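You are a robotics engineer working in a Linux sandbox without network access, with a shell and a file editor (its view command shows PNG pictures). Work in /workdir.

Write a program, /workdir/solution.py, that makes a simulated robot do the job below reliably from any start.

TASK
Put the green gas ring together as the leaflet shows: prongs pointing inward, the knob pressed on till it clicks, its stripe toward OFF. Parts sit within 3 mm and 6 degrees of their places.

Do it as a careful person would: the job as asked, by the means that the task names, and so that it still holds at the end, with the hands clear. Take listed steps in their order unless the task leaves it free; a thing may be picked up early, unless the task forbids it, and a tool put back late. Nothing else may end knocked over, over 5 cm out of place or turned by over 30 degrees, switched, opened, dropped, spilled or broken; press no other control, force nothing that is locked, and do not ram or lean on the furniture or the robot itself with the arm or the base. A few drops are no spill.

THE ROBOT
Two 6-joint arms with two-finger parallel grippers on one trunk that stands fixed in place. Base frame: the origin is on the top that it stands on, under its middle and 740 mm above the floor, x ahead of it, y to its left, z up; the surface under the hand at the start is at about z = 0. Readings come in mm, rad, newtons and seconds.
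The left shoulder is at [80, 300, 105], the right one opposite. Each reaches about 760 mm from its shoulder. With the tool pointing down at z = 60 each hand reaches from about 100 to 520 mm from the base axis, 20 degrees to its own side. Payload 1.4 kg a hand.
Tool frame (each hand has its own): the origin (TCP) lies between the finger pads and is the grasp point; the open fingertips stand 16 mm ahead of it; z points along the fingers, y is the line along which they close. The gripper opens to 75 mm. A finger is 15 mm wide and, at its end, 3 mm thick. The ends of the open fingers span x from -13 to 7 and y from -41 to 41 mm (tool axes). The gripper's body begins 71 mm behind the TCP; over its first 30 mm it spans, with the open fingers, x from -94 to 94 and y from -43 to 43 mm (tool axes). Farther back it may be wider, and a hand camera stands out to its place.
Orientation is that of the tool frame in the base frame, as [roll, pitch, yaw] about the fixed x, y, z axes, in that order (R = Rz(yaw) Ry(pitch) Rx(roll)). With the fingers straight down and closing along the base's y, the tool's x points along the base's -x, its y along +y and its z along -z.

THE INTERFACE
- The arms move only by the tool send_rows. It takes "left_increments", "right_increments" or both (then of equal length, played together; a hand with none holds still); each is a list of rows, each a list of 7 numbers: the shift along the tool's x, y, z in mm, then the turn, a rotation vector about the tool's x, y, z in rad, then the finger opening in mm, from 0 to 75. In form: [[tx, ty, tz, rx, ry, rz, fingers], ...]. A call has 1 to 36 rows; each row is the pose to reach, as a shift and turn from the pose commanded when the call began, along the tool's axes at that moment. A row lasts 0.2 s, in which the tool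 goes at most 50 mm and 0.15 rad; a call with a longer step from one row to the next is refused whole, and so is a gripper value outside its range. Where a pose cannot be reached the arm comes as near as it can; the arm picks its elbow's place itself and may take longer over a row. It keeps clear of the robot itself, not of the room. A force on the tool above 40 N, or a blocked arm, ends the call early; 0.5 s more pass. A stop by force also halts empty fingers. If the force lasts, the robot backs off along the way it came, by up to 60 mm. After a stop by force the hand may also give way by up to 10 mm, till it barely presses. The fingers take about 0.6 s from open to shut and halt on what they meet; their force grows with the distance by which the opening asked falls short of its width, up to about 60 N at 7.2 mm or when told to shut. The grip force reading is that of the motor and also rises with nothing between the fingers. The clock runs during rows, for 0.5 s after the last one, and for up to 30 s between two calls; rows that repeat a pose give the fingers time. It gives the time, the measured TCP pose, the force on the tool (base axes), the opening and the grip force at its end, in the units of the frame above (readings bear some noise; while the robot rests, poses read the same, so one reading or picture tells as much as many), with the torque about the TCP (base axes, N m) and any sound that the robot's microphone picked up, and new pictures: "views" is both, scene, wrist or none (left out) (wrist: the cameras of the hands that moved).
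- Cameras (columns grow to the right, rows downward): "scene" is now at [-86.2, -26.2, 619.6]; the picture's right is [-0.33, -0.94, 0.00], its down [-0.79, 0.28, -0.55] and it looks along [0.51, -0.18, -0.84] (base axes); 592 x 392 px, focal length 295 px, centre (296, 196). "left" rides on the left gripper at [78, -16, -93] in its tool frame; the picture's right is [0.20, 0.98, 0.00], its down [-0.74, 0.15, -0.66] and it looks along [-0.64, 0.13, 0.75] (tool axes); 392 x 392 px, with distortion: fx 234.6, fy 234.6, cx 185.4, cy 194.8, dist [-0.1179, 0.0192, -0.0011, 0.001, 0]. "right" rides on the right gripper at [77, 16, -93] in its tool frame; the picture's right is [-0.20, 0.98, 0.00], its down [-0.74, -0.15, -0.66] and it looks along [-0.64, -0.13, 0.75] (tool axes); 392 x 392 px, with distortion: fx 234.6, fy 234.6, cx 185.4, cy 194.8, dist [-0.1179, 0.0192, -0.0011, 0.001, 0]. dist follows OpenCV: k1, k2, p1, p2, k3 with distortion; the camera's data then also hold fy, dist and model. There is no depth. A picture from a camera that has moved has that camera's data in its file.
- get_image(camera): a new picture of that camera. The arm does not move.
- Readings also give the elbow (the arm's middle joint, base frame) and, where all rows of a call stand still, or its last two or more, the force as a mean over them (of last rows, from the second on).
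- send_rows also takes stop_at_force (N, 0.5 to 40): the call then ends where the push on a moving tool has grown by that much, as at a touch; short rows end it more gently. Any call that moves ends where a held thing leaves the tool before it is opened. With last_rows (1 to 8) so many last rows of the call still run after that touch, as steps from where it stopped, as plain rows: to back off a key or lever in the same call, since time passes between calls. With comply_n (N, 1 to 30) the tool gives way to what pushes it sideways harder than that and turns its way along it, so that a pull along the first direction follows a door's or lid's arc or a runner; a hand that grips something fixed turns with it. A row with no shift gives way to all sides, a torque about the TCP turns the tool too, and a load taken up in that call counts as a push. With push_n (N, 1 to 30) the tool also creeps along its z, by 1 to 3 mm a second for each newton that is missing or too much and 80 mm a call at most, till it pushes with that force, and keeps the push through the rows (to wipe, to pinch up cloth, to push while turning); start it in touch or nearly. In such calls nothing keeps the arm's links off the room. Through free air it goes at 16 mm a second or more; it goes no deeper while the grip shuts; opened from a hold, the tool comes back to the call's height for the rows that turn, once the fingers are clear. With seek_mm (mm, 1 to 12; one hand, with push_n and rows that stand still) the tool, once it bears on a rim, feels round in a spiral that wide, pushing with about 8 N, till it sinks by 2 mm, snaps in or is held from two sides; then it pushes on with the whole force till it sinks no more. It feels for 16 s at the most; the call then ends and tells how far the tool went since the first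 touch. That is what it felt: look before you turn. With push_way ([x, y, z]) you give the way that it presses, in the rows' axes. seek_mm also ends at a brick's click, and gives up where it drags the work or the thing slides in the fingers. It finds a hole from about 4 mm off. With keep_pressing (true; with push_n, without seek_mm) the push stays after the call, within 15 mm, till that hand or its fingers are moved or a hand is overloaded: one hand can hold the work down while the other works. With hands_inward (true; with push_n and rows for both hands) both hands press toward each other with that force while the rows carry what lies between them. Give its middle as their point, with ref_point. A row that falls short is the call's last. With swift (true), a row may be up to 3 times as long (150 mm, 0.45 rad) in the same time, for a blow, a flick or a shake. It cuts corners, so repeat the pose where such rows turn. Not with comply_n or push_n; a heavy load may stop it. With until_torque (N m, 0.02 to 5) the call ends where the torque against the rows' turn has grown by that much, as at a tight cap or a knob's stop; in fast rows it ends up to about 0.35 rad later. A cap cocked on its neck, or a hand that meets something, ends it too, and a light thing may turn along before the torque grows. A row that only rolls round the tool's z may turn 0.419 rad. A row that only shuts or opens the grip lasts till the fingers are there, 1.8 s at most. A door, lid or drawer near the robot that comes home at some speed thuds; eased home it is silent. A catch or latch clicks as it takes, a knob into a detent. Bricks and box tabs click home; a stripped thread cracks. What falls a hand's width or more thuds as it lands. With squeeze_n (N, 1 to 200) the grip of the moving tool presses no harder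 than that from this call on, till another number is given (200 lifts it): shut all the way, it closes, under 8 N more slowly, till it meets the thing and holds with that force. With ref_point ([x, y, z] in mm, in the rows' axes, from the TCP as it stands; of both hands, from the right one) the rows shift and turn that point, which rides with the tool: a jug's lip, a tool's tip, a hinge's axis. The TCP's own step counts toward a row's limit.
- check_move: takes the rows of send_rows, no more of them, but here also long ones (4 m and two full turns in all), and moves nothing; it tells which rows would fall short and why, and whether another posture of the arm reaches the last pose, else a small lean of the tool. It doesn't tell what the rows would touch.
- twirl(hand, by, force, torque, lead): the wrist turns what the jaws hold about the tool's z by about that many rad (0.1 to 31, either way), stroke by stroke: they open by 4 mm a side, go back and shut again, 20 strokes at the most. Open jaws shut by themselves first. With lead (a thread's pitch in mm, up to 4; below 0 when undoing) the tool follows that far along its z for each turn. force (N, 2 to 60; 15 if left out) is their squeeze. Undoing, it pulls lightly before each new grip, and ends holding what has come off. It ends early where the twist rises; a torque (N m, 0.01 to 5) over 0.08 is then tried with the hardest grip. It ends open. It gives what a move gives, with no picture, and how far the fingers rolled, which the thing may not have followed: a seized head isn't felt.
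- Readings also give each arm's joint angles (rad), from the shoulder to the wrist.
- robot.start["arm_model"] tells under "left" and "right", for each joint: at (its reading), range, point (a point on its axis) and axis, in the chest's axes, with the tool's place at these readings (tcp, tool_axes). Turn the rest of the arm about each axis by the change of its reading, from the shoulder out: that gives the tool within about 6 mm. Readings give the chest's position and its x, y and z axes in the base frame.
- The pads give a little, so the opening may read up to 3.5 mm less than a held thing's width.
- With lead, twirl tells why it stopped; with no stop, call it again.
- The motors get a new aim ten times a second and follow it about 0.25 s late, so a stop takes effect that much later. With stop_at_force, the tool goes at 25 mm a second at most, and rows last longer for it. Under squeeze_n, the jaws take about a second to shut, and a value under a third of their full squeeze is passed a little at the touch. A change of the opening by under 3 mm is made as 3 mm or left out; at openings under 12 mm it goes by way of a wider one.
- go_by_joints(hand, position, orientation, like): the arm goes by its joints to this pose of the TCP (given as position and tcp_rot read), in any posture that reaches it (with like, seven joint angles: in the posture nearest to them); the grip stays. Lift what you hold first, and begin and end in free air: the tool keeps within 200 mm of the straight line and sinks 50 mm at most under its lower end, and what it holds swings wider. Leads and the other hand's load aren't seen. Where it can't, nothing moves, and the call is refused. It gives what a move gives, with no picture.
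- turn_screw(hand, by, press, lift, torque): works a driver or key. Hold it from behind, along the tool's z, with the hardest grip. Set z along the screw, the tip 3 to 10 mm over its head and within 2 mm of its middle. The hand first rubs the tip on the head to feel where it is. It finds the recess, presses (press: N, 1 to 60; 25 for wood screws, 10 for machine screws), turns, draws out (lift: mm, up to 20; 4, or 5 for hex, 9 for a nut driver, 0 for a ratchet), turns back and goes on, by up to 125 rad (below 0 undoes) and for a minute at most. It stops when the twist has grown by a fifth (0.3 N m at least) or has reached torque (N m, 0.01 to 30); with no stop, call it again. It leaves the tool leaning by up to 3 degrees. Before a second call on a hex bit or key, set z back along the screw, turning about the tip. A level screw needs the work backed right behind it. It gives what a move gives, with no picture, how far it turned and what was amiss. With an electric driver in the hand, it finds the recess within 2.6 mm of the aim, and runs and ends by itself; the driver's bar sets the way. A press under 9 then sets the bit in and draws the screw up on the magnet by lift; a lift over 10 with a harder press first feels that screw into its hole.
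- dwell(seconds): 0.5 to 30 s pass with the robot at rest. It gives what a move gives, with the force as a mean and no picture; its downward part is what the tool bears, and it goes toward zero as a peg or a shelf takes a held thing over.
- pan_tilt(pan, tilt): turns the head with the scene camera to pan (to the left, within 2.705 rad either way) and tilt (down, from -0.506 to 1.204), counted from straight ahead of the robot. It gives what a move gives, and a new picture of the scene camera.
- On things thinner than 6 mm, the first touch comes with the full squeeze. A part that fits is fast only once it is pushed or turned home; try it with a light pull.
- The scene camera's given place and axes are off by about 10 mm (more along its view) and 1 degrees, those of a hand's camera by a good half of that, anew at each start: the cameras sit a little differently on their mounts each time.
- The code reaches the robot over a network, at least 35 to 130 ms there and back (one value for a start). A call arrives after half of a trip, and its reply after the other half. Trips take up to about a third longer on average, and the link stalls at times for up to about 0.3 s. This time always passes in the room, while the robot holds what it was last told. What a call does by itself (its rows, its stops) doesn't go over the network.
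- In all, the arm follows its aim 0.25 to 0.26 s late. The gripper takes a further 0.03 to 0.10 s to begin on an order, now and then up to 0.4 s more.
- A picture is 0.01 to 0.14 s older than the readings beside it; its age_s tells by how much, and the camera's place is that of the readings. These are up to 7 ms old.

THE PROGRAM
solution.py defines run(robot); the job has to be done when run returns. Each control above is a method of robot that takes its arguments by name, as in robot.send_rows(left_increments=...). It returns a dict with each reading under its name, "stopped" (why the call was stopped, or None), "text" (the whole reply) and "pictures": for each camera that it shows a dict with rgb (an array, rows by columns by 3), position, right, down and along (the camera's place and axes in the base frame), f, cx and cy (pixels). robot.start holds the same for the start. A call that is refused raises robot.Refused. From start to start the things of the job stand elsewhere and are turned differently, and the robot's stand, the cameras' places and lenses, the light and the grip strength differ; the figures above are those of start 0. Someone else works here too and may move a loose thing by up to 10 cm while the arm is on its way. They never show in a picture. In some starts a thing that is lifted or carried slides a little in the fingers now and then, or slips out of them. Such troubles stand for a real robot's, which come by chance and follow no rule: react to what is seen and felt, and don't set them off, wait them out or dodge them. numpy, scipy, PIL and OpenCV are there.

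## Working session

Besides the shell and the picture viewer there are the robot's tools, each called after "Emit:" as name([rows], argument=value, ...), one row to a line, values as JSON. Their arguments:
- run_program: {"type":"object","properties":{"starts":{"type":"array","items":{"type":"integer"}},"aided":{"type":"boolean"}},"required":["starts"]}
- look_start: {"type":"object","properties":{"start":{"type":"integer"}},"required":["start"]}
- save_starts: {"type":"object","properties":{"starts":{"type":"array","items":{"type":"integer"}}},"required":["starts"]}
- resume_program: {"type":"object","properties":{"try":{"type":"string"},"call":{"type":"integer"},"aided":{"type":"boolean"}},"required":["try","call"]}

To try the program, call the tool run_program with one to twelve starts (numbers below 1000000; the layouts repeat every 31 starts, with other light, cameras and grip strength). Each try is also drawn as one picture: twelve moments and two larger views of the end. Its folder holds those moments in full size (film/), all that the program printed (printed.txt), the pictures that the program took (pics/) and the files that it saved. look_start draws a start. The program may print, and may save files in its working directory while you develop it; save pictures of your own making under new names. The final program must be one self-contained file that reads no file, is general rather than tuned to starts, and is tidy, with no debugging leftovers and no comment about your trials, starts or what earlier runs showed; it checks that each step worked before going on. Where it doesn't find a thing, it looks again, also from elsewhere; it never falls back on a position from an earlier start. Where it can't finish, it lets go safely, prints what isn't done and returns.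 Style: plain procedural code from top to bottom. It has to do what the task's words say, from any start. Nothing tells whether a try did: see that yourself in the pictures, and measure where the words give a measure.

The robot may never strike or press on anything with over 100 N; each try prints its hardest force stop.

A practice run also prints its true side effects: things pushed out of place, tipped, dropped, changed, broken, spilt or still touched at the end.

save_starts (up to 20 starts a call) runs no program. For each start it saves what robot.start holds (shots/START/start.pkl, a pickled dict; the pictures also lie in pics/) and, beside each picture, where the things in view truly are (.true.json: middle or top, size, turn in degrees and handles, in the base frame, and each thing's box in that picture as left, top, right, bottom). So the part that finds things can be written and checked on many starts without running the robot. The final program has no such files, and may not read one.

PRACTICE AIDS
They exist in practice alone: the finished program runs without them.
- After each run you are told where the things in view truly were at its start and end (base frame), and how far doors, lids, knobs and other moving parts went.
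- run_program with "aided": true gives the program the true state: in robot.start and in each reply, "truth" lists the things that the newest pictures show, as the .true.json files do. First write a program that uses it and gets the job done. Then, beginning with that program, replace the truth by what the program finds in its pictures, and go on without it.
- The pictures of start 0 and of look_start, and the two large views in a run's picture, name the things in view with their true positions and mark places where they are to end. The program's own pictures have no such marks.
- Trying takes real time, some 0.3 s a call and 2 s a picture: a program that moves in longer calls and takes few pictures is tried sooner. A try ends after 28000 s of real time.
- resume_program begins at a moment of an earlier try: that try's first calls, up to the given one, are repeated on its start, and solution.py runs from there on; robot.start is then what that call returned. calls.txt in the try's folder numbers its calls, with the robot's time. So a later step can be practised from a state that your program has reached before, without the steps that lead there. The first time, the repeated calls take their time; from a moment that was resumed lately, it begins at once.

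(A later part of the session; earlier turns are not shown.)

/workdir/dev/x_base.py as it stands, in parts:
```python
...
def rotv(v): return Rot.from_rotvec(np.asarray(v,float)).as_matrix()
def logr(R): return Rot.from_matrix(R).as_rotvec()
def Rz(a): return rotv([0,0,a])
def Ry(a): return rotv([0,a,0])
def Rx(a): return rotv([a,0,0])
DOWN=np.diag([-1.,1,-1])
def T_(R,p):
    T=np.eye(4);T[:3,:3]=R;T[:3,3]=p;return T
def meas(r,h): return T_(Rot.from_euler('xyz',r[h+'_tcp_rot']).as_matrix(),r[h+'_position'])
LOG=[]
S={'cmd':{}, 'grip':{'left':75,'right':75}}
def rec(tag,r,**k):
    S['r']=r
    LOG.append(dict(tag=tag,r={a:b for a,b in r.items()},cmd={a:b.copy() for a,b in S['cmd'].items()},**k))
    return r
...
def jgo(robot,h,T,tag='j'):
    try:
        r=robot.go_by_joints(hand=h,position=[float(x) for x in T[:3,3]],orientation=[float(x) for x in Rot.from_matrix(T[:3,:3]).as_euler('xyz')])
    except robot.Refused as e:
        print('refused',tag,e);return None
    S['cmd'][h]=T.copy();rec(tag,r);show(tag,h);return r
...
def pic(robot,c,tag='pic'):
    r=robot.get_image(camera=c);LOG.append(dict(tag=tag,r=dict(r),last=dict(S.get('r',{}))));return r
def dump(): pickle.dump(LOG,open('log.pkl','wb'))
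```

Emit:
run_program(starts=[4], aided=true)

```text
start 4: the program ran to its end; ended at 14 s after 30 calls; force stops 0; side effects: none; picture: runs/004_start4/film.png
truly, at the start (base frame, mm): gas ring body middle [344.0, 19.0, 37.0], turned -90.0 degrees; enamel drip dish middle [380.0, 218.0, 10.0], turned 89.0 degrees; burner head middle [144.0, 201.0, 16.0], turned -132.0 degrees; brass flame ring middle [387.0, 352.0, 7.0], turned 82.0 degrees; burner cap middle [3.0, -123.0, 8.0], turned 2.0 degrees; iron pot prong middle [284.0, -159.0, 44.0], turned -171.0 degrees; iron pot prong middle [291.0, -198.0, 44.0], turned -171.0 degrees; iron pot prong middle [297.0, -238.0, 44.0], turned -171.0 degrees; iron pot prong middle [304.0, -277.0, 44.0], turned -171.0 degrees; gas ring knob middle [115.0, -121.0, 14.0], turned 29.0 degrees; support rack middle [274.0, -221.0, 12.0], turned -81.0 degrees; wooden plunger middle [370.0, -485.0, 29.0], turned -90.0 degrees; drain plate middle [275.0, -485.0, 6.0], turned -90.0 degrees; rubber buffer middle [197.0, -520.0, 8.0], turned 90.0 degrees; leaflet middle [606.0, -30.0, 133.0], turned -90.0 degrees; press bar middle [380.0, -685.0, 7.0], turned -90.0 degrees
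truly, at the end (base frame, mm): gas ring body middle [344.0, 19.0, 37.0], turned -90.0 degrees; enamel drip dish middle [380.0, 218.0, 10.0], turned 89.0 degrees; burner head middle [144.0, 201.0, 16.0], turned -132.0 degrees; brass flame ring middle [387.0, 352.0, 7.0], turned 82.0 degrees; burner cap middle [3.0, -123.0, 8.0], turned 2.0 degrees; iron pot prong middle [284.0, -159.0, 44.0], turned -171.0 degrees; iron pot prong middle [291.0, -198.0, 44.0], turned -171.0 degrees; iron pot prong middle [297.0, -238.0, 44.0], turned -171.0 degrees; iron pot prong middle [304.0, -277.0, 44.0], turned -171.0 degrees; gas ring knob middle [115.0, -121.0, 14.0], turned 29.0 degrees; support rack middle [274.0, -221.0, 12.0], turned -81.0 degrees; drain plate middle [275.0, -485.0, 6.0], turned -90.0 degrees
eft_contact_force', 'left_mean force', 'left_torque', 'left_gripper_width', 'left_grip_force', 'left_joint angles', 'left_elbow', 'right_position', 'right_tcp_rot', 'right_contact_force', 'right_mean force', 'right_torque', 'right_gripper_width', 'right_grip_force', 'right_joint angles', 'right_elbow', "left joints allow a turn about the tool's z of", 'chest position', 'chest axes', 'head pan, tilt', 'truth', 'pictures'])
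refused a it found no way there; nothing moved
refused b it found no way there; nothing moved
refused c it found no way there; nothing moved
refused d it found no way there; nothing moved
refused e it found no way there; nothing moved
j left t 2.3 p [332.9  54.8 148.5] dp [ 2.9 -5.2 -1.5] dr [-1.98 -1.37 -0.23] q [0.653, 0.49, 0.0, 1.114, 1.496, 1.559, 0.649] F [-8.5, 7.1, -5.9] w 75.1 None
j left t 3.2 p [289.9  19.3 114.8] dp [-0.1 -0.7 -5.2] dr [ 0.38  1.2  -0.21] q [0.794, 0.496, 0.0, 1.25, 1.417, 1.56, 0.791] F [4.7, -3.9, 2.7] w 75.1 None
refused j it found no way there; nothing moved
j left t 4.5 p [383.1 217.6 116.4] dp [ 3.1 -0.4 -3.6] dr [0.02 0.4  0.61] q [0.218, 0.412, 0.0, 1.363, 1.374, 1.569, 0.229] F [1.5, -0.2, 1.0] w 75.1 None
j left t 5.4 p [382.  218.   62.3] dp [2.  0.  2.3] dr [-0.15 -0.12  0.61] q [0.218, 0.414, 0.0, 1.573, 1.152, 1.569, 0.23] F [3.2, -0.8, 2.9] w 75.1 None
j left t 6.5 p [396.3 352.3  41.3] dp [-3.7  0.3  1.3] dr [0.32 0.29 0.32] q [-0.134, 0.471, 0.0, 1.576, 1.1, 1.576, -0.129] F [-5.4, -0.1, -0.2] w 75.1 None
j left t 7.5 p [302.2 302.2 141.5] dp [2.2 2.2 1.5] dr [ 0.21 -0.29 -0.09] q [-0.005, 0.049, 0.0, 1.709, 1.377, 1.574, -0.007] F [2.8, 1.0, 1.5] w 75.1 None
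j left t 8.8 p [159.4 184.   71.7] dp [-0.6 -1.   1.7] dr [0.02 0.55 0.83] q [0.838, -0.265, 0.0, 2.269, 1.145, 1.564, 0.052] F [4.1, -2.0, 1.7] w 75.1 None
j right t 9.9 p [ 310.7 -218.5  129.6] dp [ 0.7  1.5 -0.4] dr [0.38 1.09 0.2 ] q [0.264, 0.141, 0.0, 1.658, 1.358, 1.559, 0.26] F [5.6, 0.6, 2.9] w 75.1 None
j right t 11.1 p [ 299.9 -229.7  128.6] dp [-0.1  0.3 -1.4] dr [ 0.29  0.76 -0.65] q [0.433, -0.003, 0.0, 1.815, 1.34, 1.562, -1.056] F [5.8, 2.5, 3.3] w 75.1 None
j right t 12.5 p [ 114.1 -106.8  129.4] dp [-0.9  3.2 -0.6] dr [0.22 0.71 0.09] q [1.325, -0.108, 0.0, 1.909, 1.339, 1.557, -0.176] F [2.3, 3.2, 1.4] w 75.1 None
j right t 13.4 p [ 112.8 -107.5   59.2] dp [-2.2  2.5  4.2] dr [0.96 0.54 0.04] q [1.33, -0.087, 0.0, 2.171, 1.044, 1.557, -0.173] F [0.8, -0.8, 3.0] w 75.1 None
refused j it found no way there; nothing moved
```

```bash
cd /workdir; ls runs/004_start4 runs/004_start4/pics; head -c 2500 runs/004_start4/printed.txt; cat runs/004_start4/calls.txt | head -20; cat > dev/mont.py <<'E'
import sys
from PIL import Image, ImageDraw
out=sys.argv[1];cols=int(sys.argv[2]);sc=float(sys.argv[3]);fs=sys.argv[4:]
ims=[Image.open(f).convert('RGB') for f in fs]
ims=[i.resize((int(i.width*sc),int(i.height*sc)),Image.LANCZOS) for i in ims]
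w=max(i.width for i in ims);h=max(i.height for i in ims)
M=Image.new('RGB',(w*cols,h*((len(ims)+cols-1)//cols)))
for k,i in enumerate(ims):
    ImageDraw.Draw(i).text((3,3),fs[k].split('/')[-1],fill=(255,255,0))
    M.paste(i,(w*(k%cols),h*(k//cols)))
M.save(out)
E
python3 dev/mont.py v/a.png 3 1.5 runs/004_start4/pics/0*[0-9]_*t.png
```

```text
runs/004_start4:
calls.txt
film
film.png
log.pkl
pics
printed.txt
solution.py

runs/004_start4/pics:
000_left.json
000_left.png
000_right.json
000_right.png
000_scene.json
000_scene.png
008_left.json
008_left.png
010_left.json
010_left.png
012_left.json
012_left.png
014_left.json
014_left.png
017_left.json
017_left.png
019_left.json
019_left.png
022_left.json
022_left.png
024_right.json
024_right.png
027_right.json
027_right.png
030_right.json
030_right.png
032_right.json
032_right.png
['stopped', 'text', 'time_s', 'left_position', 'left_tcp_rot', 'left_contact_force', 'left_torque', 'left_gripper_width', 'left_grip_force', 'left_joint angles', 'left_elbow', 'right_position', 'right_tcp_rot', 'right_contact_force', 'right_torque', 'right_gripper_width', 'right_grip_force', 'right_joint angles', 'right_elbow', 'chest position', 'chest axes', 'head pan, tilt', 'truth', 'pictures', 'arm_model']
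time_s: 0.9
left_position: [398.4, 294.3, 111.0]
left_tcp_rot: [-3.133, -0.007, -3.14]
left_contact_force: [-0.1, -0.9, -0.2]
left_mean force: [-0.12, -0.31, 0.06]
left_torque: [-0.02, 0.03, 0.01]
left_gripper_width: 75.1
left_grip_force: 0.1
left_joint angles: [0.01, 0.438, 0.0, 1.346, 1.365, 1.562, 0.012]
left_elbow: [192.0, 299.1, 343.9]
right_position: [398.7, -293.8, 121.1]
right_tcp_rot: [3.129, -0.021, -3.138]
right_contact_force: [0.4, 0.9, 0.4]
right_mean force: [0.12, 0.07, 0.01]
right_torque: [0.02, -0.01, 0.0]
right_gripper_width: 75.1
right_grip_force: 0.1
right_joint angles: [0.01, 0.454, 0.0, 1.285, 1.422, 1.557, 0.007]
right_elbow: [196.0, -299.0, 342.0]
left joints allow a turn about the tool's z of: [2.094, -2.094]
chest position: [-0.1, -0.0, 104.9]
chest axes: [[1.0, 0.0, 0.0], [0.0, 1.0, 0.0], [0.0, 0.0, 1.0]]
head pan, tilt: [0.031, 1.145]
dict_keys(['stopped', 'text', 'time_s', 'left_position', 'left_tcp_rot', 'left_contact_force', 'left_mean force', 'left_torque', 'left_gripper_width', 'left_grip_force', 'left_joint angles', 'left_elbow', 'right_position', 'right_tcp_rot', 'right_contact_force', 'right_mean force', 'right_torque', 'right_gripper_width', 'right_grip_force', 'right_joint angles', 'right_elbow', "left joints allow a turn about the tool's z of", 'chest position', 'chest axes', 'head pan, tilt', 'truth', 'pictures'])
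refused a it found no way there; nothing moved
refused b it found no way there; nothing moved
refused c it found no way there; nothing moved
refused d it found no way there; nothing moved
refused e it found no way there; nothing moved
j left t 2.3 p [332.9  54.8 148.5] dp [ 2.9 -5.2 -1.5] dr [-1.98 -1.37 -0.23] q [0.653, 0.49, 0.0, 1.114, 1.496, 1.559, 0.649] F [-8.5, 7.1, -5.9] w 75.1 None
j left t 3.2 p [289.9  19.3 114.8] dp [-0.1 -0.7 -5.2] dr [ 0.38  1.2  -0.21] q [0.794, 0.496, 0.0, 1.25, 1.417, 1.56, 0.791] F [4.7, -3.9, 2.7] w 75.1 None
refused j it found no way there; nothing moved
j left t 4.5 p [383.1 217.6 116.4] dp [ 3.1 -0.4 -3.6] dr [0.02 0.4  0.61] q [0.218, 0.412, 0.0, 1.363, 1.374, 1.1 0.9 s send_rows
2 2.3 s go_by_joints
3 2.4 s get_image
4 3.2 s go_by_joints
5 3.3 s get_image
6 3.4 s get_image
7 4.5 s go_by_joints
8 4.5 s get_image
9 5.4 s go_by_joints
10 5.5 s get_image
11 6.5 s go_by_joints
12 6.5 s get_image
13 7.5 s go_by_joints
14 8.8 s go_by_joints
15 8.9 s get_image
16 9.9 s go_by_joints
17 9.9 s get_image
18 11.1 s go_by_joints
19 11.2 s get_image
20 12.5 s go_by_joints
```

View /workdir/v/a.png

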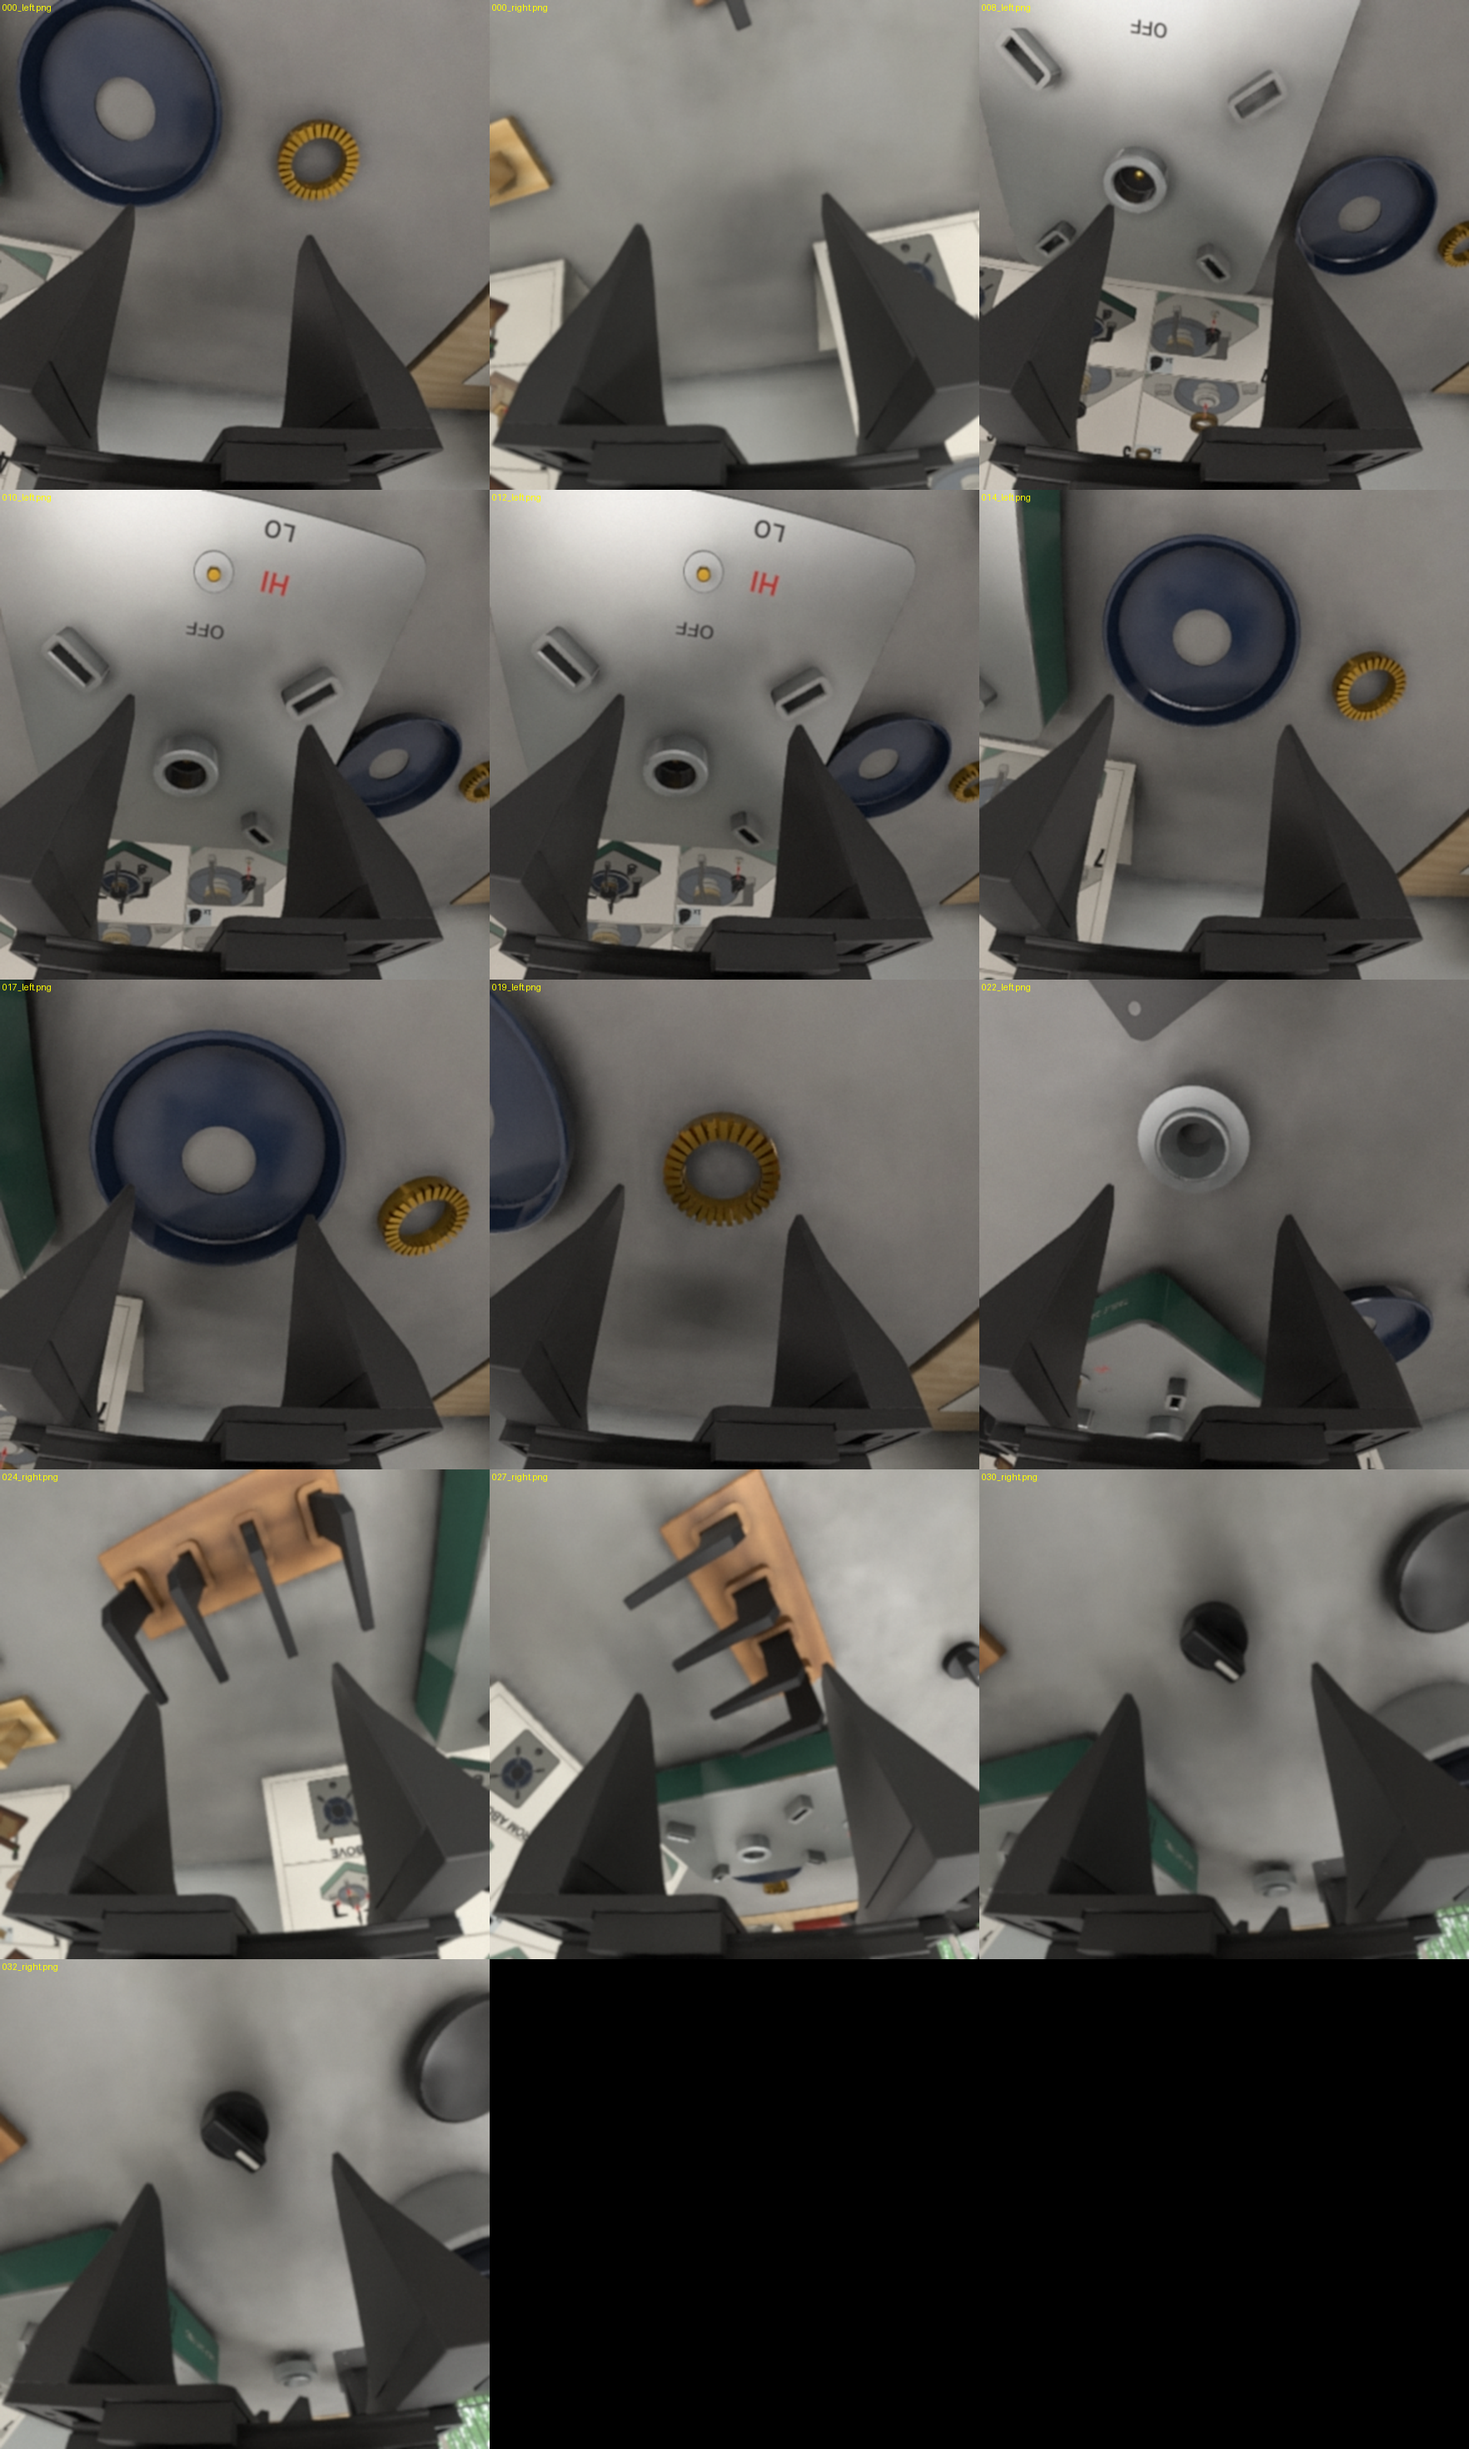

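```bash
cd /workdir; cat > dev/x_kin.py <<'E'
SIDE={'left':1,'right':-1}
QLO=np.array([-2.583,-1.535,0.035,-1.535,0.035,-2.059]);QHI=np.array([3.019,2.059,3.054,1.535,3.106,2.059])
L1,L2,BEND,L3,L4,CRANK=264.,252.24,0.2402,74.,166.2,44.
def fk(h,q):
    s=SIDE[h]
    A=Rz(-s*q[0]);p=np.array([60,300*s,105.])+A@[20,0,0]
    p=p+A@Ry(q[1])@[0,0,L1]
    p=p+A@Ry(q[1]+q[2]-BEND)@[0,0,L2]
    R=A@Ry(q[1]+q[2]+q[3])
    p=p+R@[0,0,L3]
    R=R@Rx(-s*(q[4]-np.pi/2))@Rz(-s*q[5])
    return T_(R,p+R@[CRANK,0,L4])
def ik(h,T):
    s=SIDE[h];R=T[:3,:3]
    W=T[:3,3]-R@[CRANK,0,L4]-[60,300*s,105.]
    az=np.arctan2(W[1],W[0]);M=Rz(-az)@R
    b=-np.arcsin(np.clip(M[1,2],-1,1));pitch=np.arctan2(M[0,2],M[2,2])%(2*np.pi)
    roll=np.arctan2(M[1,0],M[1,1])
    r=np.hypot(W[0],W[1])-20-L3*np.sin(pitch);z=W[2]-L3*np.cos(pitch)
    c=(r*r+z*z-L1*L1-L2*L2)/(2*L1*L2)
    if abs(c)>1:return None
    e=np.arccos(c);q2=np.arctan2(r,z)-np.arctan2(L2*np.sin(e),L1+L2*c);q3=e+BEND
    return np.array([-s*az,q2,q3,pitch-q2-q3,np.pi/2-s*b,-s*roll])
def margin(h,T):
    q=ik(h,T)
    return -9 if q is None else min((q-QLO).min(),(QHI-q).min())
def joints(r,h): return np.delete(np.array(r[h+'_joint angles']),2)
E
cat dev/x_base.py dev/x_kin.py > dev/xl.py; cd dev; python3 -c "
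from xl import *
L=pickle.load(open('../runs/004_start4/log.pkl','rb'))
for l in L:
  r=l['r']
  if 'left_position' in r and l['tag']=='j':
    o=[]
    for h in SIDE:
        q=joints(r,h);T=fk(h,q);M=meas(r,h)
        o+=[T[:3,3]-M[:3,3],np.degrees(logr(T[:3,:3].T@M[:3,:3])),(ik(h,M)-q)*100]
    print(*o)
print(L[-1]['r'].keys())
print(L[-1]['r']['text'])
for tilt in [0,10,20,30]:
  print('tilt',tilt)
  for roll in [0,90]:
    o=[]
    for r in range(100,700,50):
        zs=[z for z in range(0,400,5) if margin('left',T_(Ry(-np.radians(tilt))@Rz(np.radians(roll))@DOWN,[60+r,300,z]))>0.02]
        o.append((r,max(zs) if zs else None))
    print(roll,o)
"
```

```text
[0.49 0.12 0.15] [ 0.    0.11 -0.02] [ 0.05  0.    0.09  0.06 -0.12  0.07] [-0.03 -0.11 -0.08] [ 0.06 -0.03 -0.03] [ 0.08 -0.04  0.01 -0.02  0.11  0.02]
[-0.23 -0.14 -0.37] [ 0.06 -0.1   0.04] [-0.04 -0.16  0.05 -0.09  0.05 -0.12] [-0.12 -0.25 -0.08] [ 0.06 -0.03  0.02] [ 0.11  0.   -0.05 -0.01  0.1   0.15]
[-0.05  0.3  -0.27] [-0.03 -0.04  0.02] [ 0.11  0.   -0.12  0.07  0.06  0.07] [-0.12 -0.35  0.02] [ 0.06 -0.03 -0.09] [ 0.16  0.   -0.01 -0.04  0.11 -0.  ]
[ 0.23  0.04 -0.06] [0.01 0.01 0.08] [ 0.03 -0.07  0.08 -0.   -0.03 -0.11] [-0.03 -0.11  0.02] [ 0.06 -0.03 -0.03] [ 0.08 -0.04  0.05 -0.07  0.11  0.02]
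[-0.11 -0.39  0.05] [-0.06 -0.06 -0.03] [-0.06 -0.04  0.07 -0.14  0.1  -0.  ] [-0.12 -0.15 -0.08] [ 0.06 -0.03  0.02] [ 0.08  0.   -0.05 -0.01  0.1   0.12]
[ 0.2  -0.15  0.06] [-0.02  0.09 -0.02] [-0.04  0.07 -0.02  0.11  0.04  0.  ] [-0.03 -0.11  0.02] [ 0.06 -0.03 -0.03] [ 0.08 -0.04  0.05 -0.07  0.11  0.02]
[ 0.21  0.22 -0.15] [ 0.01 -0.04 -0.02] [ 0.13 -0.08 -0.01  0.02 -0.02  0.17] [ 0.07 -0.21  0.02] [ 0.06  0.09 -0.03] [ 0.11  0.12 -0.14  0.17  0.1   0.05]
[ 0.09 -0.18 -0.14] [-0.1  -0.05  0.03] [ 0.14 -0.17  0.05  0.04  0.18  0.08] [-0.17 -0.03  0.43] [0.05 0.06 0.02] [ 0.02  0.18 -0.01 -0.04  0.05  0.06]
[ 0.09 -0.18 -0.14] [-0.1  -0.05  0.03] [ 0.14 -0.17  0.05  0.04  0.18  0.08] [ 0.02  0.02 -0.15] [-0.01 -0.08  0.02] [-0.09 -0.05 -0.03  0.03 -0.14 -0.06]
[ 0.19 -0.18 -0.04] [-0.1  -0.05  0.03] [ 0.18 -0.19  0.1   0.01  0.18  0.12] [0.02 0.28 0.22] [ 0.04  0.06 -0.03] [ 0.05 -0.03  0.13 -0.02  0.09 -0.01]
[ 0.29 -0.18 -0.04] [-0.1   0.07  0.03] [ 0.21 -0.01  0.01  0.12  0.17  0.15] [-0.    0.36 -0.06] [ 0.04 -0.01  0.14] [-0.04 -0.17  0.12  0.01  0.06  0.21]
dict_keys(['stopped', 'text', 'taken', 'truth', 'pictures'])
taken
tilt 0
0 [(100, 140), (150, 160), (200, 170), (250, 170), (300, 160), (350, 140), (400, 105), (450, 45), (500, None), (550, None), (600, None), (650, None)]
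90 [(100, 120), (150, 150), (200, 165), (250, 170), (300, 170), (350, 160), (400, 135), (450, 100), (500, 30), (550, None), (600, None), (650, None)]
tilt 10
0 [(100, 160), (150, 190), (200, 205), (250, 210), (300, 205), (350, 195), (400, 165), (450, 125), (500, 45), (550, None), (600, None), (650, None)]
90 [(100, 135), (150, 175), (200, 200), (250, 215), (300, 220), (350, 210), (400, 195), (450, 170), (500, 120), (550, 30), (600, None), (650, None)]
tilt 20
0 [(100, 185), (150, 220), (200, 240), (250, 255), (300, 255), (350, 245), (400, 225), (450, 190), (500, 135), (550, 25), (600, None), (650, None)]
90 [(100, 145), (150, 205), (200, 240), (250, 260), (300, 265), (350, 265), (400, 255), (450, 235), (500, 195), (550, 130), (600, 5), (650, None)]
tilt 30
0 [(100, 215), (150, 260), (200, 285), (250, 295), (300, 300), (350, 295), (400, 280), (450, 250), (500, 200), (550, 130), (600, 10), (650, None)]
90 [(100, 125), (150, 240), (200, 285), (250, 310), (300, 320), (350, 320), (400, 310), (450, 295), (500, 260), (550, 205), (600, 125), (650, None)]
```

```bash
cd /workdir; cat > dev/x_look.py <<'E'
def cam_in_tool(h):
    s=SIDE[h]
    Rc=np.array([[.2*s,.98,0],[-.74,.15*s,-.66],[-.64,.13*s,.75]]).T
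    U,_,V=np.linalg.svd(Rc)
    return T_(U@V,[78,-16*s,-93])
def lookpose(h,tgt,az,el,dist,spin=0,up=0.):
    a=Rz(az)@Ry(el)@[1,0,0]
    Rc=Rz(az)@Ry(el)@np.array([[0,1,0],[0,0,1],[1,0,0.]]).T@Rz(spin)@Rx(-up)
    return T_(Rc,np.array(tgt)-a*dist)@np.linalg.inv(cam_in_tool(h))
E
cat > dev/e2.py <<'E'
def run(robot):
    rec('start',robot.start)
    for h,ys in (('left',[110,-30]),('right',[-170])):
      jgo(robot,h,T_(Ry(-.5)@DOWN,[380,300*SIDE[h],230]))
      for y in ys:
        for z in (215,135,50):
            tgt=[510+z*.505,y,z];best=None
            for az in np.arange(-.8,.8,.1):
                for el in np.arange(0.1,.8,.1):
                    T=lookpose(h,tgt,az,el,190,up=.35)
                    if margin(h,T)>.03 and T[2,3]>125 and T[0,3]+45<510+T[2,3]*.505:
                        c=abs(az)+abs(el-.45)
                        if best is None or c<best[0]:best=(c,T)
            if best and jgo(robot,h,best[1]):pic(robot,h)
      jgo(robot,h,T_(Ry(-.5)@DOWN,[380,300*SIDE[h],230]))
    dump()
E
cat dev/x_base.py dev/x_kin.py dev/x_look.py > dev/xl.py; cat dev/xl.py dev/e2.py > solution.py
```

```text
(no output)
```

Emit:
run_program(starts=[35])

```text
start 35: the program ran to its end; ended at 14 s after 22 calls; force stops 0; side effects: none; picture: runs/005_start35/film.png
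truly, at the start (base frame, mm): gas ring body middle [344.0, 19.0, 37.0], turned -90.0 degrees; enamel drip dish middle [380.0, 218.0, 10.0], turned 89.0 degrees; burner head middle [144.0, 201.0, 16.0], turned -132.0 degrees; brass flame ring middle [387.0, 352.0, 7.0], turned 82.0 degrees; burner cap middle [3.0, -123.0, 8.0], turned 2.0 degrees; iron pot prong middle [284.0, -159.0, 44.0], turned -171.0 degrees; iron pot prong middle [291.0, -198.0, 44.0], turned -171.0 degrees; iron pot prong middle [297.0, -238.0, 44.0], turned -171.0 degrees; iron pot prong middle [304.0, -277.0, 44.0], turned -171.0 degrees; gas ring knob middle [115.0, -121.0, 14.0], turned 29.0 degrees; support rack middle [274.0, -221.0, 12.0], turned -81.0 degrees; wooden plunger middle [370.0, -485.0, 29.0], turned -90.0 degrees; drain plate middle [275.0, -485.0, 6.0], turned -90.0 degrees; rubber buffer middle [197.0, -520.0, 8.0], turned 90.0 degrees; leaflet middle [606.0, -30.0, 133.0], turned -90.0 degrees; press bar middle [380.0, -685.0, 7.0], turned -90.0 degrees
truly, at the end (base frame, mm): gas ring body middle [344.0, 19.0, 37.0], turned -90.0 degrees; enamel drip dish middle [380.0, 218.0, 10.0], turned 89.0 degrees; burner head middle [144.0, 201.0, 16.0], turned -132.0 degrees; brass flame ring middle [387.0, 352.0, 7.0], turned 82.0 degrees; burner cap middle [3.0, -123.0, 8.0], turned 2.0 degrees; iron pot prong middle [284.0, -159.0, 44.0], turned -171.0 degrees; iron pot prong middle [291.0, -198.0, 44.0], turned -171.0 degrees; iron pot prong middle [297.0, -238.0, 44.0], turned -171.0 degrees; iron pot prong middle [304.0, -277.0, 44.0], turned -171.0 degrees; gas ring knob middle [115.0, -121.0, 14.0], turned 29.0 degrees; support rack middle [274.0, -221.0,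 12.0], turned -81.0 degrees; wooden plunger middle [370.0, -485.0, 29.0], turned -90.0 degrees; drain plate middle [275.0, -485.0, 6.0], turned -90.0 degrees; leaflet middle [606.0, -30.0, 133.0], turned -90.0 degrees; press bar middle [380.0, -685.0, 7.0], turned -90.0 degrees
j left t 1.1 p [377.3 297.4 233.9] dp [-2.7 -2.6  3.9] dr [-0.43 -0.34  0.03] q [0.003, -0.051, 0.0, 1.468, 1.218, 1.566, 0.007] F [0.7, -1.7, 2.7] w 75.0 None
j left t 2.5 p [559.1 109.9 285.2] dp [-0.29 -0.22  9.07] dr [-0.62 -1.04 -0.6 ] q [0.464, 0.67, 0.0, 0.473, 1.126, 1.922, 0.094] F [-8.9, 5.9, -6.5] w 75.0 None
j left t 3.7 p [527.6 112.  202.1] dp [2.21 1.88 0.37] dr [ 0.42  0.16 -0.13] q [0.482, 0.438, 0.0, 1.134, 0.831, 1.915, 0.143] F [2.0, 0.6, 0.7] w 75.0 None
j left t 4.6 p [498.  111.6 133.5] dp [1.23 1.48 7.61] dr [ 0.12 -1.11 -0.27] q [0.483, 0.443, 0.0, 1.318, 0.815, 1.845, 0.197] F [4.9, -2.5, 2.6] w 75.0 None
j left t 5.9 p [547.6 -22.  265.4] dp [-1.19  0.88  2.25] dr [-0.57 -0.07 -0.11] q [0.723, 0.684, 0.0, 0.686, 0.752, 2.114, 0.117] F [-8.9, 7.6, -6.7] w 75.0 None
j left t 6.8 p [520.8 -28.6 200.7] dp [1.81 1.28 4.57] dr [-0.52 -0.41 -0.33] q [0.756, 0.78, 0.0, 0.634, 0.969, 2.135, 0.323] F [0.6, 0.8, 1.2] w 75.0 None
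j left t 7.7 p [496.5 -28.9 126.1] dp [-0.48 -2.86  0.21] dr [ 0.05 -0.59 -0.43] q [0.723, 0.887, 0.0, 0.604, 1.129, 1.909, 0.323] F [0.2, -0.4, -0.3] w 75.0 None
j left t 9.1 p [377.1 299.  229.1] dp [-2.9 -1.  -0.9] dr [0.18 1.03 0.01] q [0.005, -0.035, 0.0, 1.466, 1.229, 1.574, 0.002] F [4.5, -1.3, 4.6] w 75.0 None
j right t 10.1 p [ 379.3 -296.5  232.9] dp [-0.7  3.5  2.9] dr [ 0.53 -0.23  0.26] q [0.007, -0.042, 0.0, 1.463, 1.216, 1.564, 0.005] F [4.3, -0.4, 6.0] w 75.0 None
j right t 11.3 p [ 556.3 -171.   280.1] dp [-3.09 -0.88  3.97] dr [0.07 0.04 0.38] q [0.335, 0.466, 0.0, 0.836, 0.965, 1.826, 0.009] F [-9.9, -3.5, -8.4] w 75.0 None
j right t 12.4 p [ 527.8 -173.   198.4] dp [ 2.41 -2.88 -3.33] dr [-0.62  0.52  0.05] q [0.347, 0.323, 0.0, 1.312, 0.742, 1.822, 0.04] F [8.1, 2.2, 4.5] w 75.0 None
j right t 13.3 p [ 499.  -172.3  134.2] dp [ 2.23 -2.18  8.31] dr [-0.23 -1.44 -0.09] q [0.349, 0.335, 0.0, 1.473, 0.738, 1.777, 0.086] F [4.4, 1.3, 3.1] w 75.0 None
j right t 14.4 p [ 381.6 -300.3  235.5] dp [ 1.6 -0.3  5.5] dr [-0.19 -1.66 -0.54] q [0.002, -0.056, 0.0, 1.473, 1.196, 1.58, 0.009] F [-2.5, 1.5, -2.5] w 75.0 None
```

```bash
cd /workdir; python3 -c "
from PIL import Image
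import glob
fs=[f for f in sorted(glob.glob('runs/005_start35/pics/*.png')) if '000' not in f]
M=Image.new('RGB',(3*640,3*440))
for k,f in enumerate(fs):
    i=Image.open(f).crop((40,0,360,220)).rotate(180).resize((640,440),Image.LANCZOS)
    M.paste(i,(640*(k//3),440*(k%3)))
M.save('v/a.png')"
```

```text
(no output)
```

View /workdir/v/a.png

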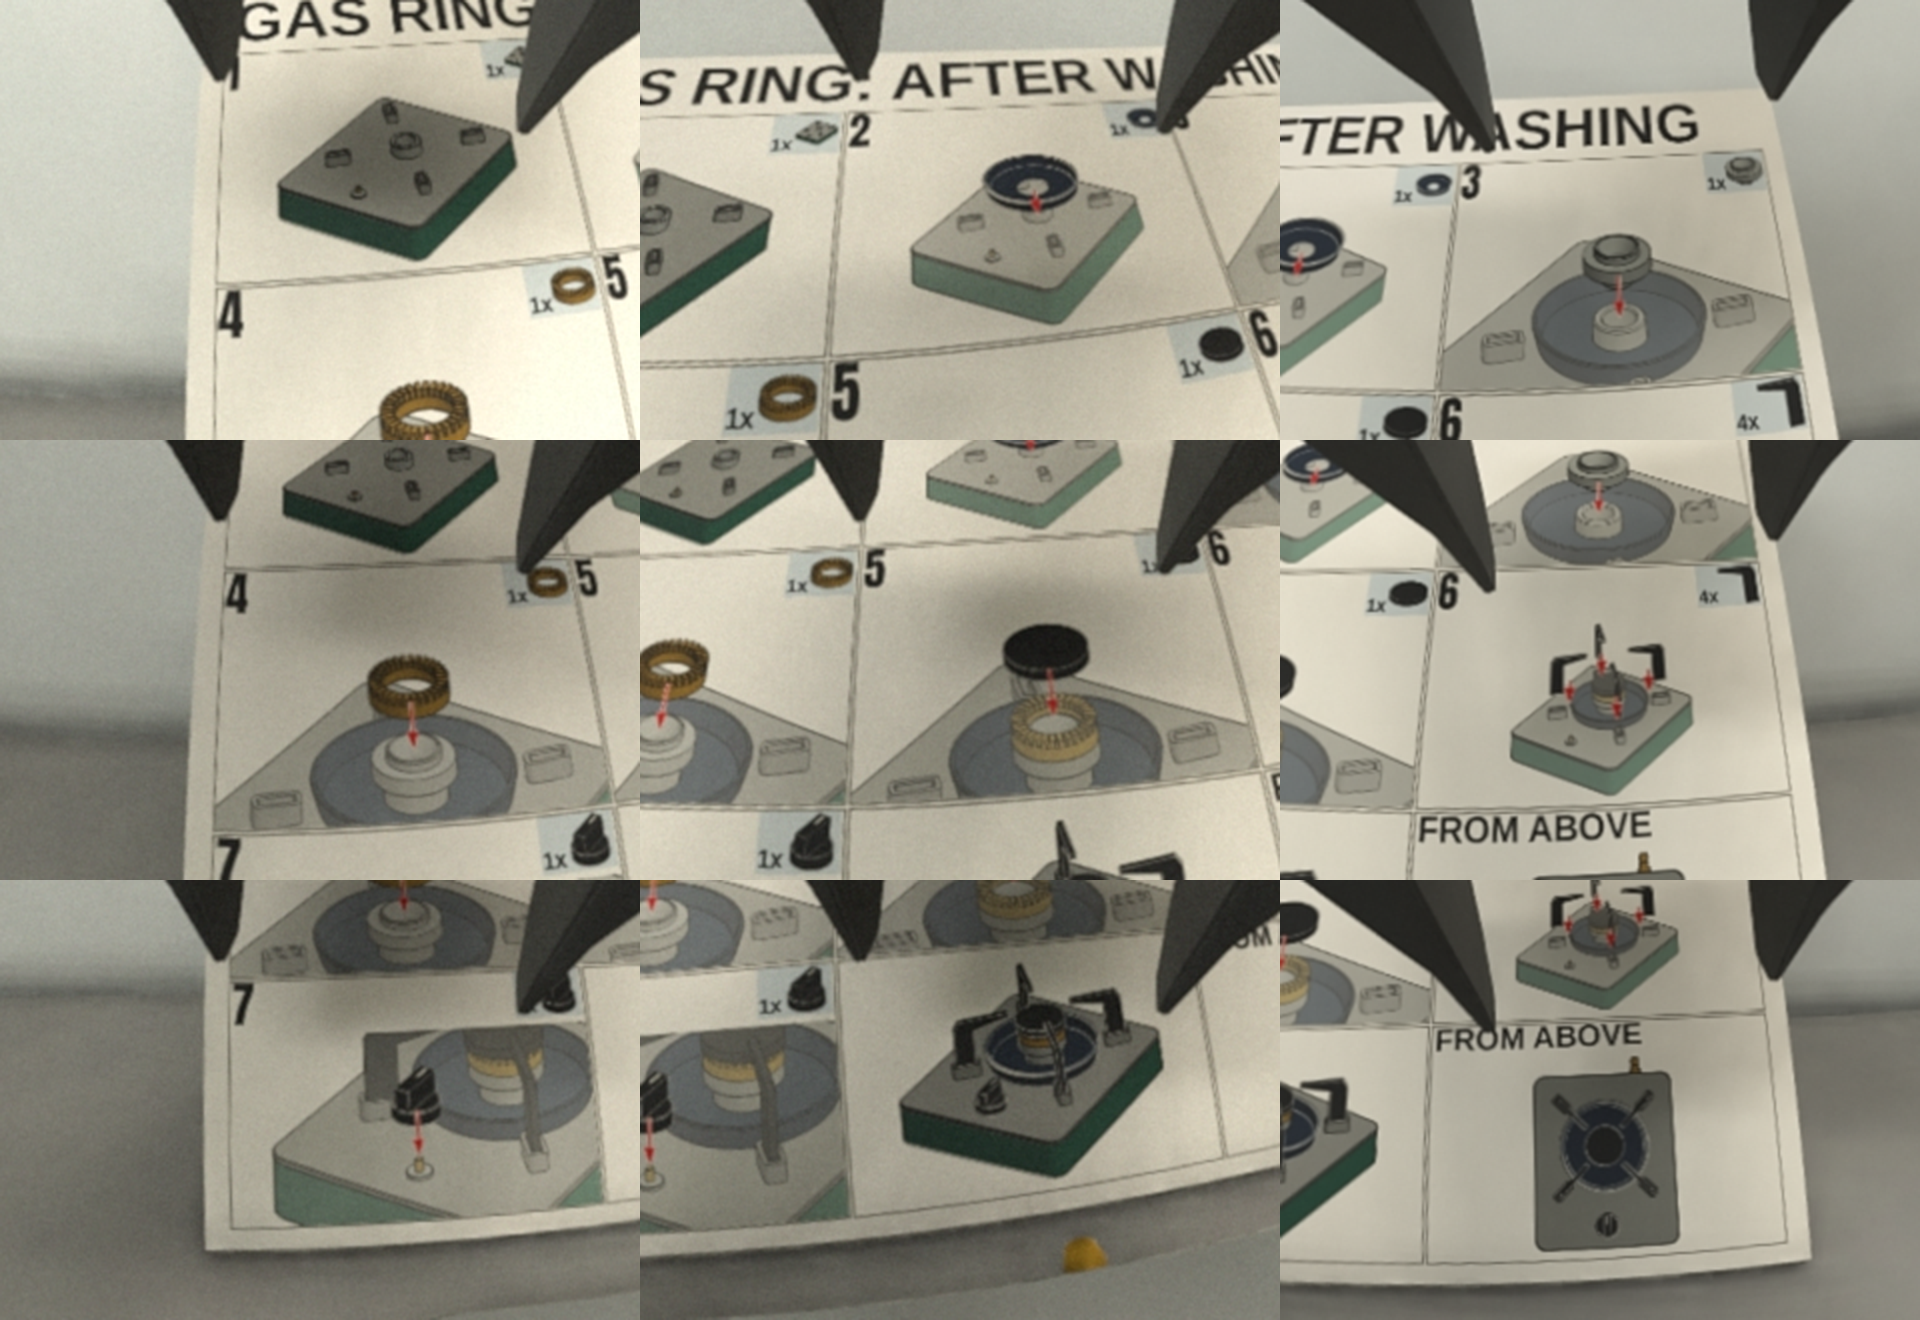

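```bash
cd /workdir; cat >> dev/x_look.py <<'E'
def show(tag,h): pass
def follow(robot,h,Ts,hold=1,tag='f',g=None,**k):
    if g is not None:S['grip'][h]=g
    Ts=list(Ts)+[Ts[-1]]*hold
    for i in range(0,len(Ts),36):
        Ci=np.linalg.inv(S['cmd'][h]);rows=[]
        for T in Ts[i:i+36]:
            D=Ci@T;rows.append([*map(float,D[:3,3]),*map(float,logr(D[:3,:3])),float(S['grip'][h])])
        r=robot.send_rows(**{h+'_increments':rows},**k)
        S['cmd'][h]=Ts[i:i+36][-1].copy();rec(tag,r,h=h)
        if r['stopped']:print('stopped',tag,r['stopped']);break
    return r
def jline(robot,h,T,step=35,**k):
    q0=ik(h,S['cmd'][h]);q1=ik(h,T)
    for n in range(1,200):
        Ts=[fk(h,q0+(q1-q0)*i/n) for i in range(n+1)]
        if all(np.linalg.norm(a[:3,3]-b[:3,3])<step and np.linalg.norm(logr(a[:3,:3].T@b[:3,:3]))<.14 for a,b in zip(Ts,Ts[1:])):break
    return follow(robot,h,Ts[1:],**k)
def minz(h,A,B):
    q0=ik(h,A);q1=ik(h,B)
    return min(fk(h,q0+(q1-q0)*t)[2,3] for t in np.linspace(0,1,10))
def truth(name):
    for l in LOG[::-1]:
        t=l['r'].get('truth')
        if t:
            t=t['things'] if isinstance(t,dict) else t
            o=[x for x in t if name in x['name']]
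            if o:return o
E
cat > dev/e3.py <<'E'
def run(robot):
    rec('start',robot.start)
    rng=np.random.default_rng(int(abs(robot.start['left_position'][2])*1000))
    b=truth('gas ring body')[0];c=np.array(b['centre'])
    for h in SIDE:
        home=T_(Ry(-.3)@DOWN,[330,330*SIDE[h],190])
        jgo(robot,h,home)
    for h in SIDE:
        home=S['cmd'][h].copy()
        n=0
        for it in range(20000):
            tgt=np.array([c[0],c[1],55])+rng.uniform(-70,50,3)*[1,0,0]+rng.uniform(-50,50,3)*[0,1,0]
            R=rotv([*rng.normal(0,.2,2),0])@Rz(rng.uniform(-3.1,3.1))@DOWN
            d=rng.uniform(30,150)
            T=T_(R,tgt-R@np.array([-d*.2,0,d]))
            if margin(h,T)<.04 or T[2,3]<108 or minz(h,S['cmd'][h],T)<107:continue
            if T[0,3]>c[0]+80:continue
            jline(robot,h,T);pic(robot,h);n+=1
            if n==24:break
        q=ik(h,S['cmd'][h]);q[1]-=.2;q[3]-=.1
        jline(robot,h,fk(h,q))
        jline(robot,h,home)
    dump()
E
cat dev/x_base.py dev/x_kin.py dev/x_look.py > dev/xl.py; cat dev/xl.py dev/e3.py > solution.py
```

```text
(no output)
```

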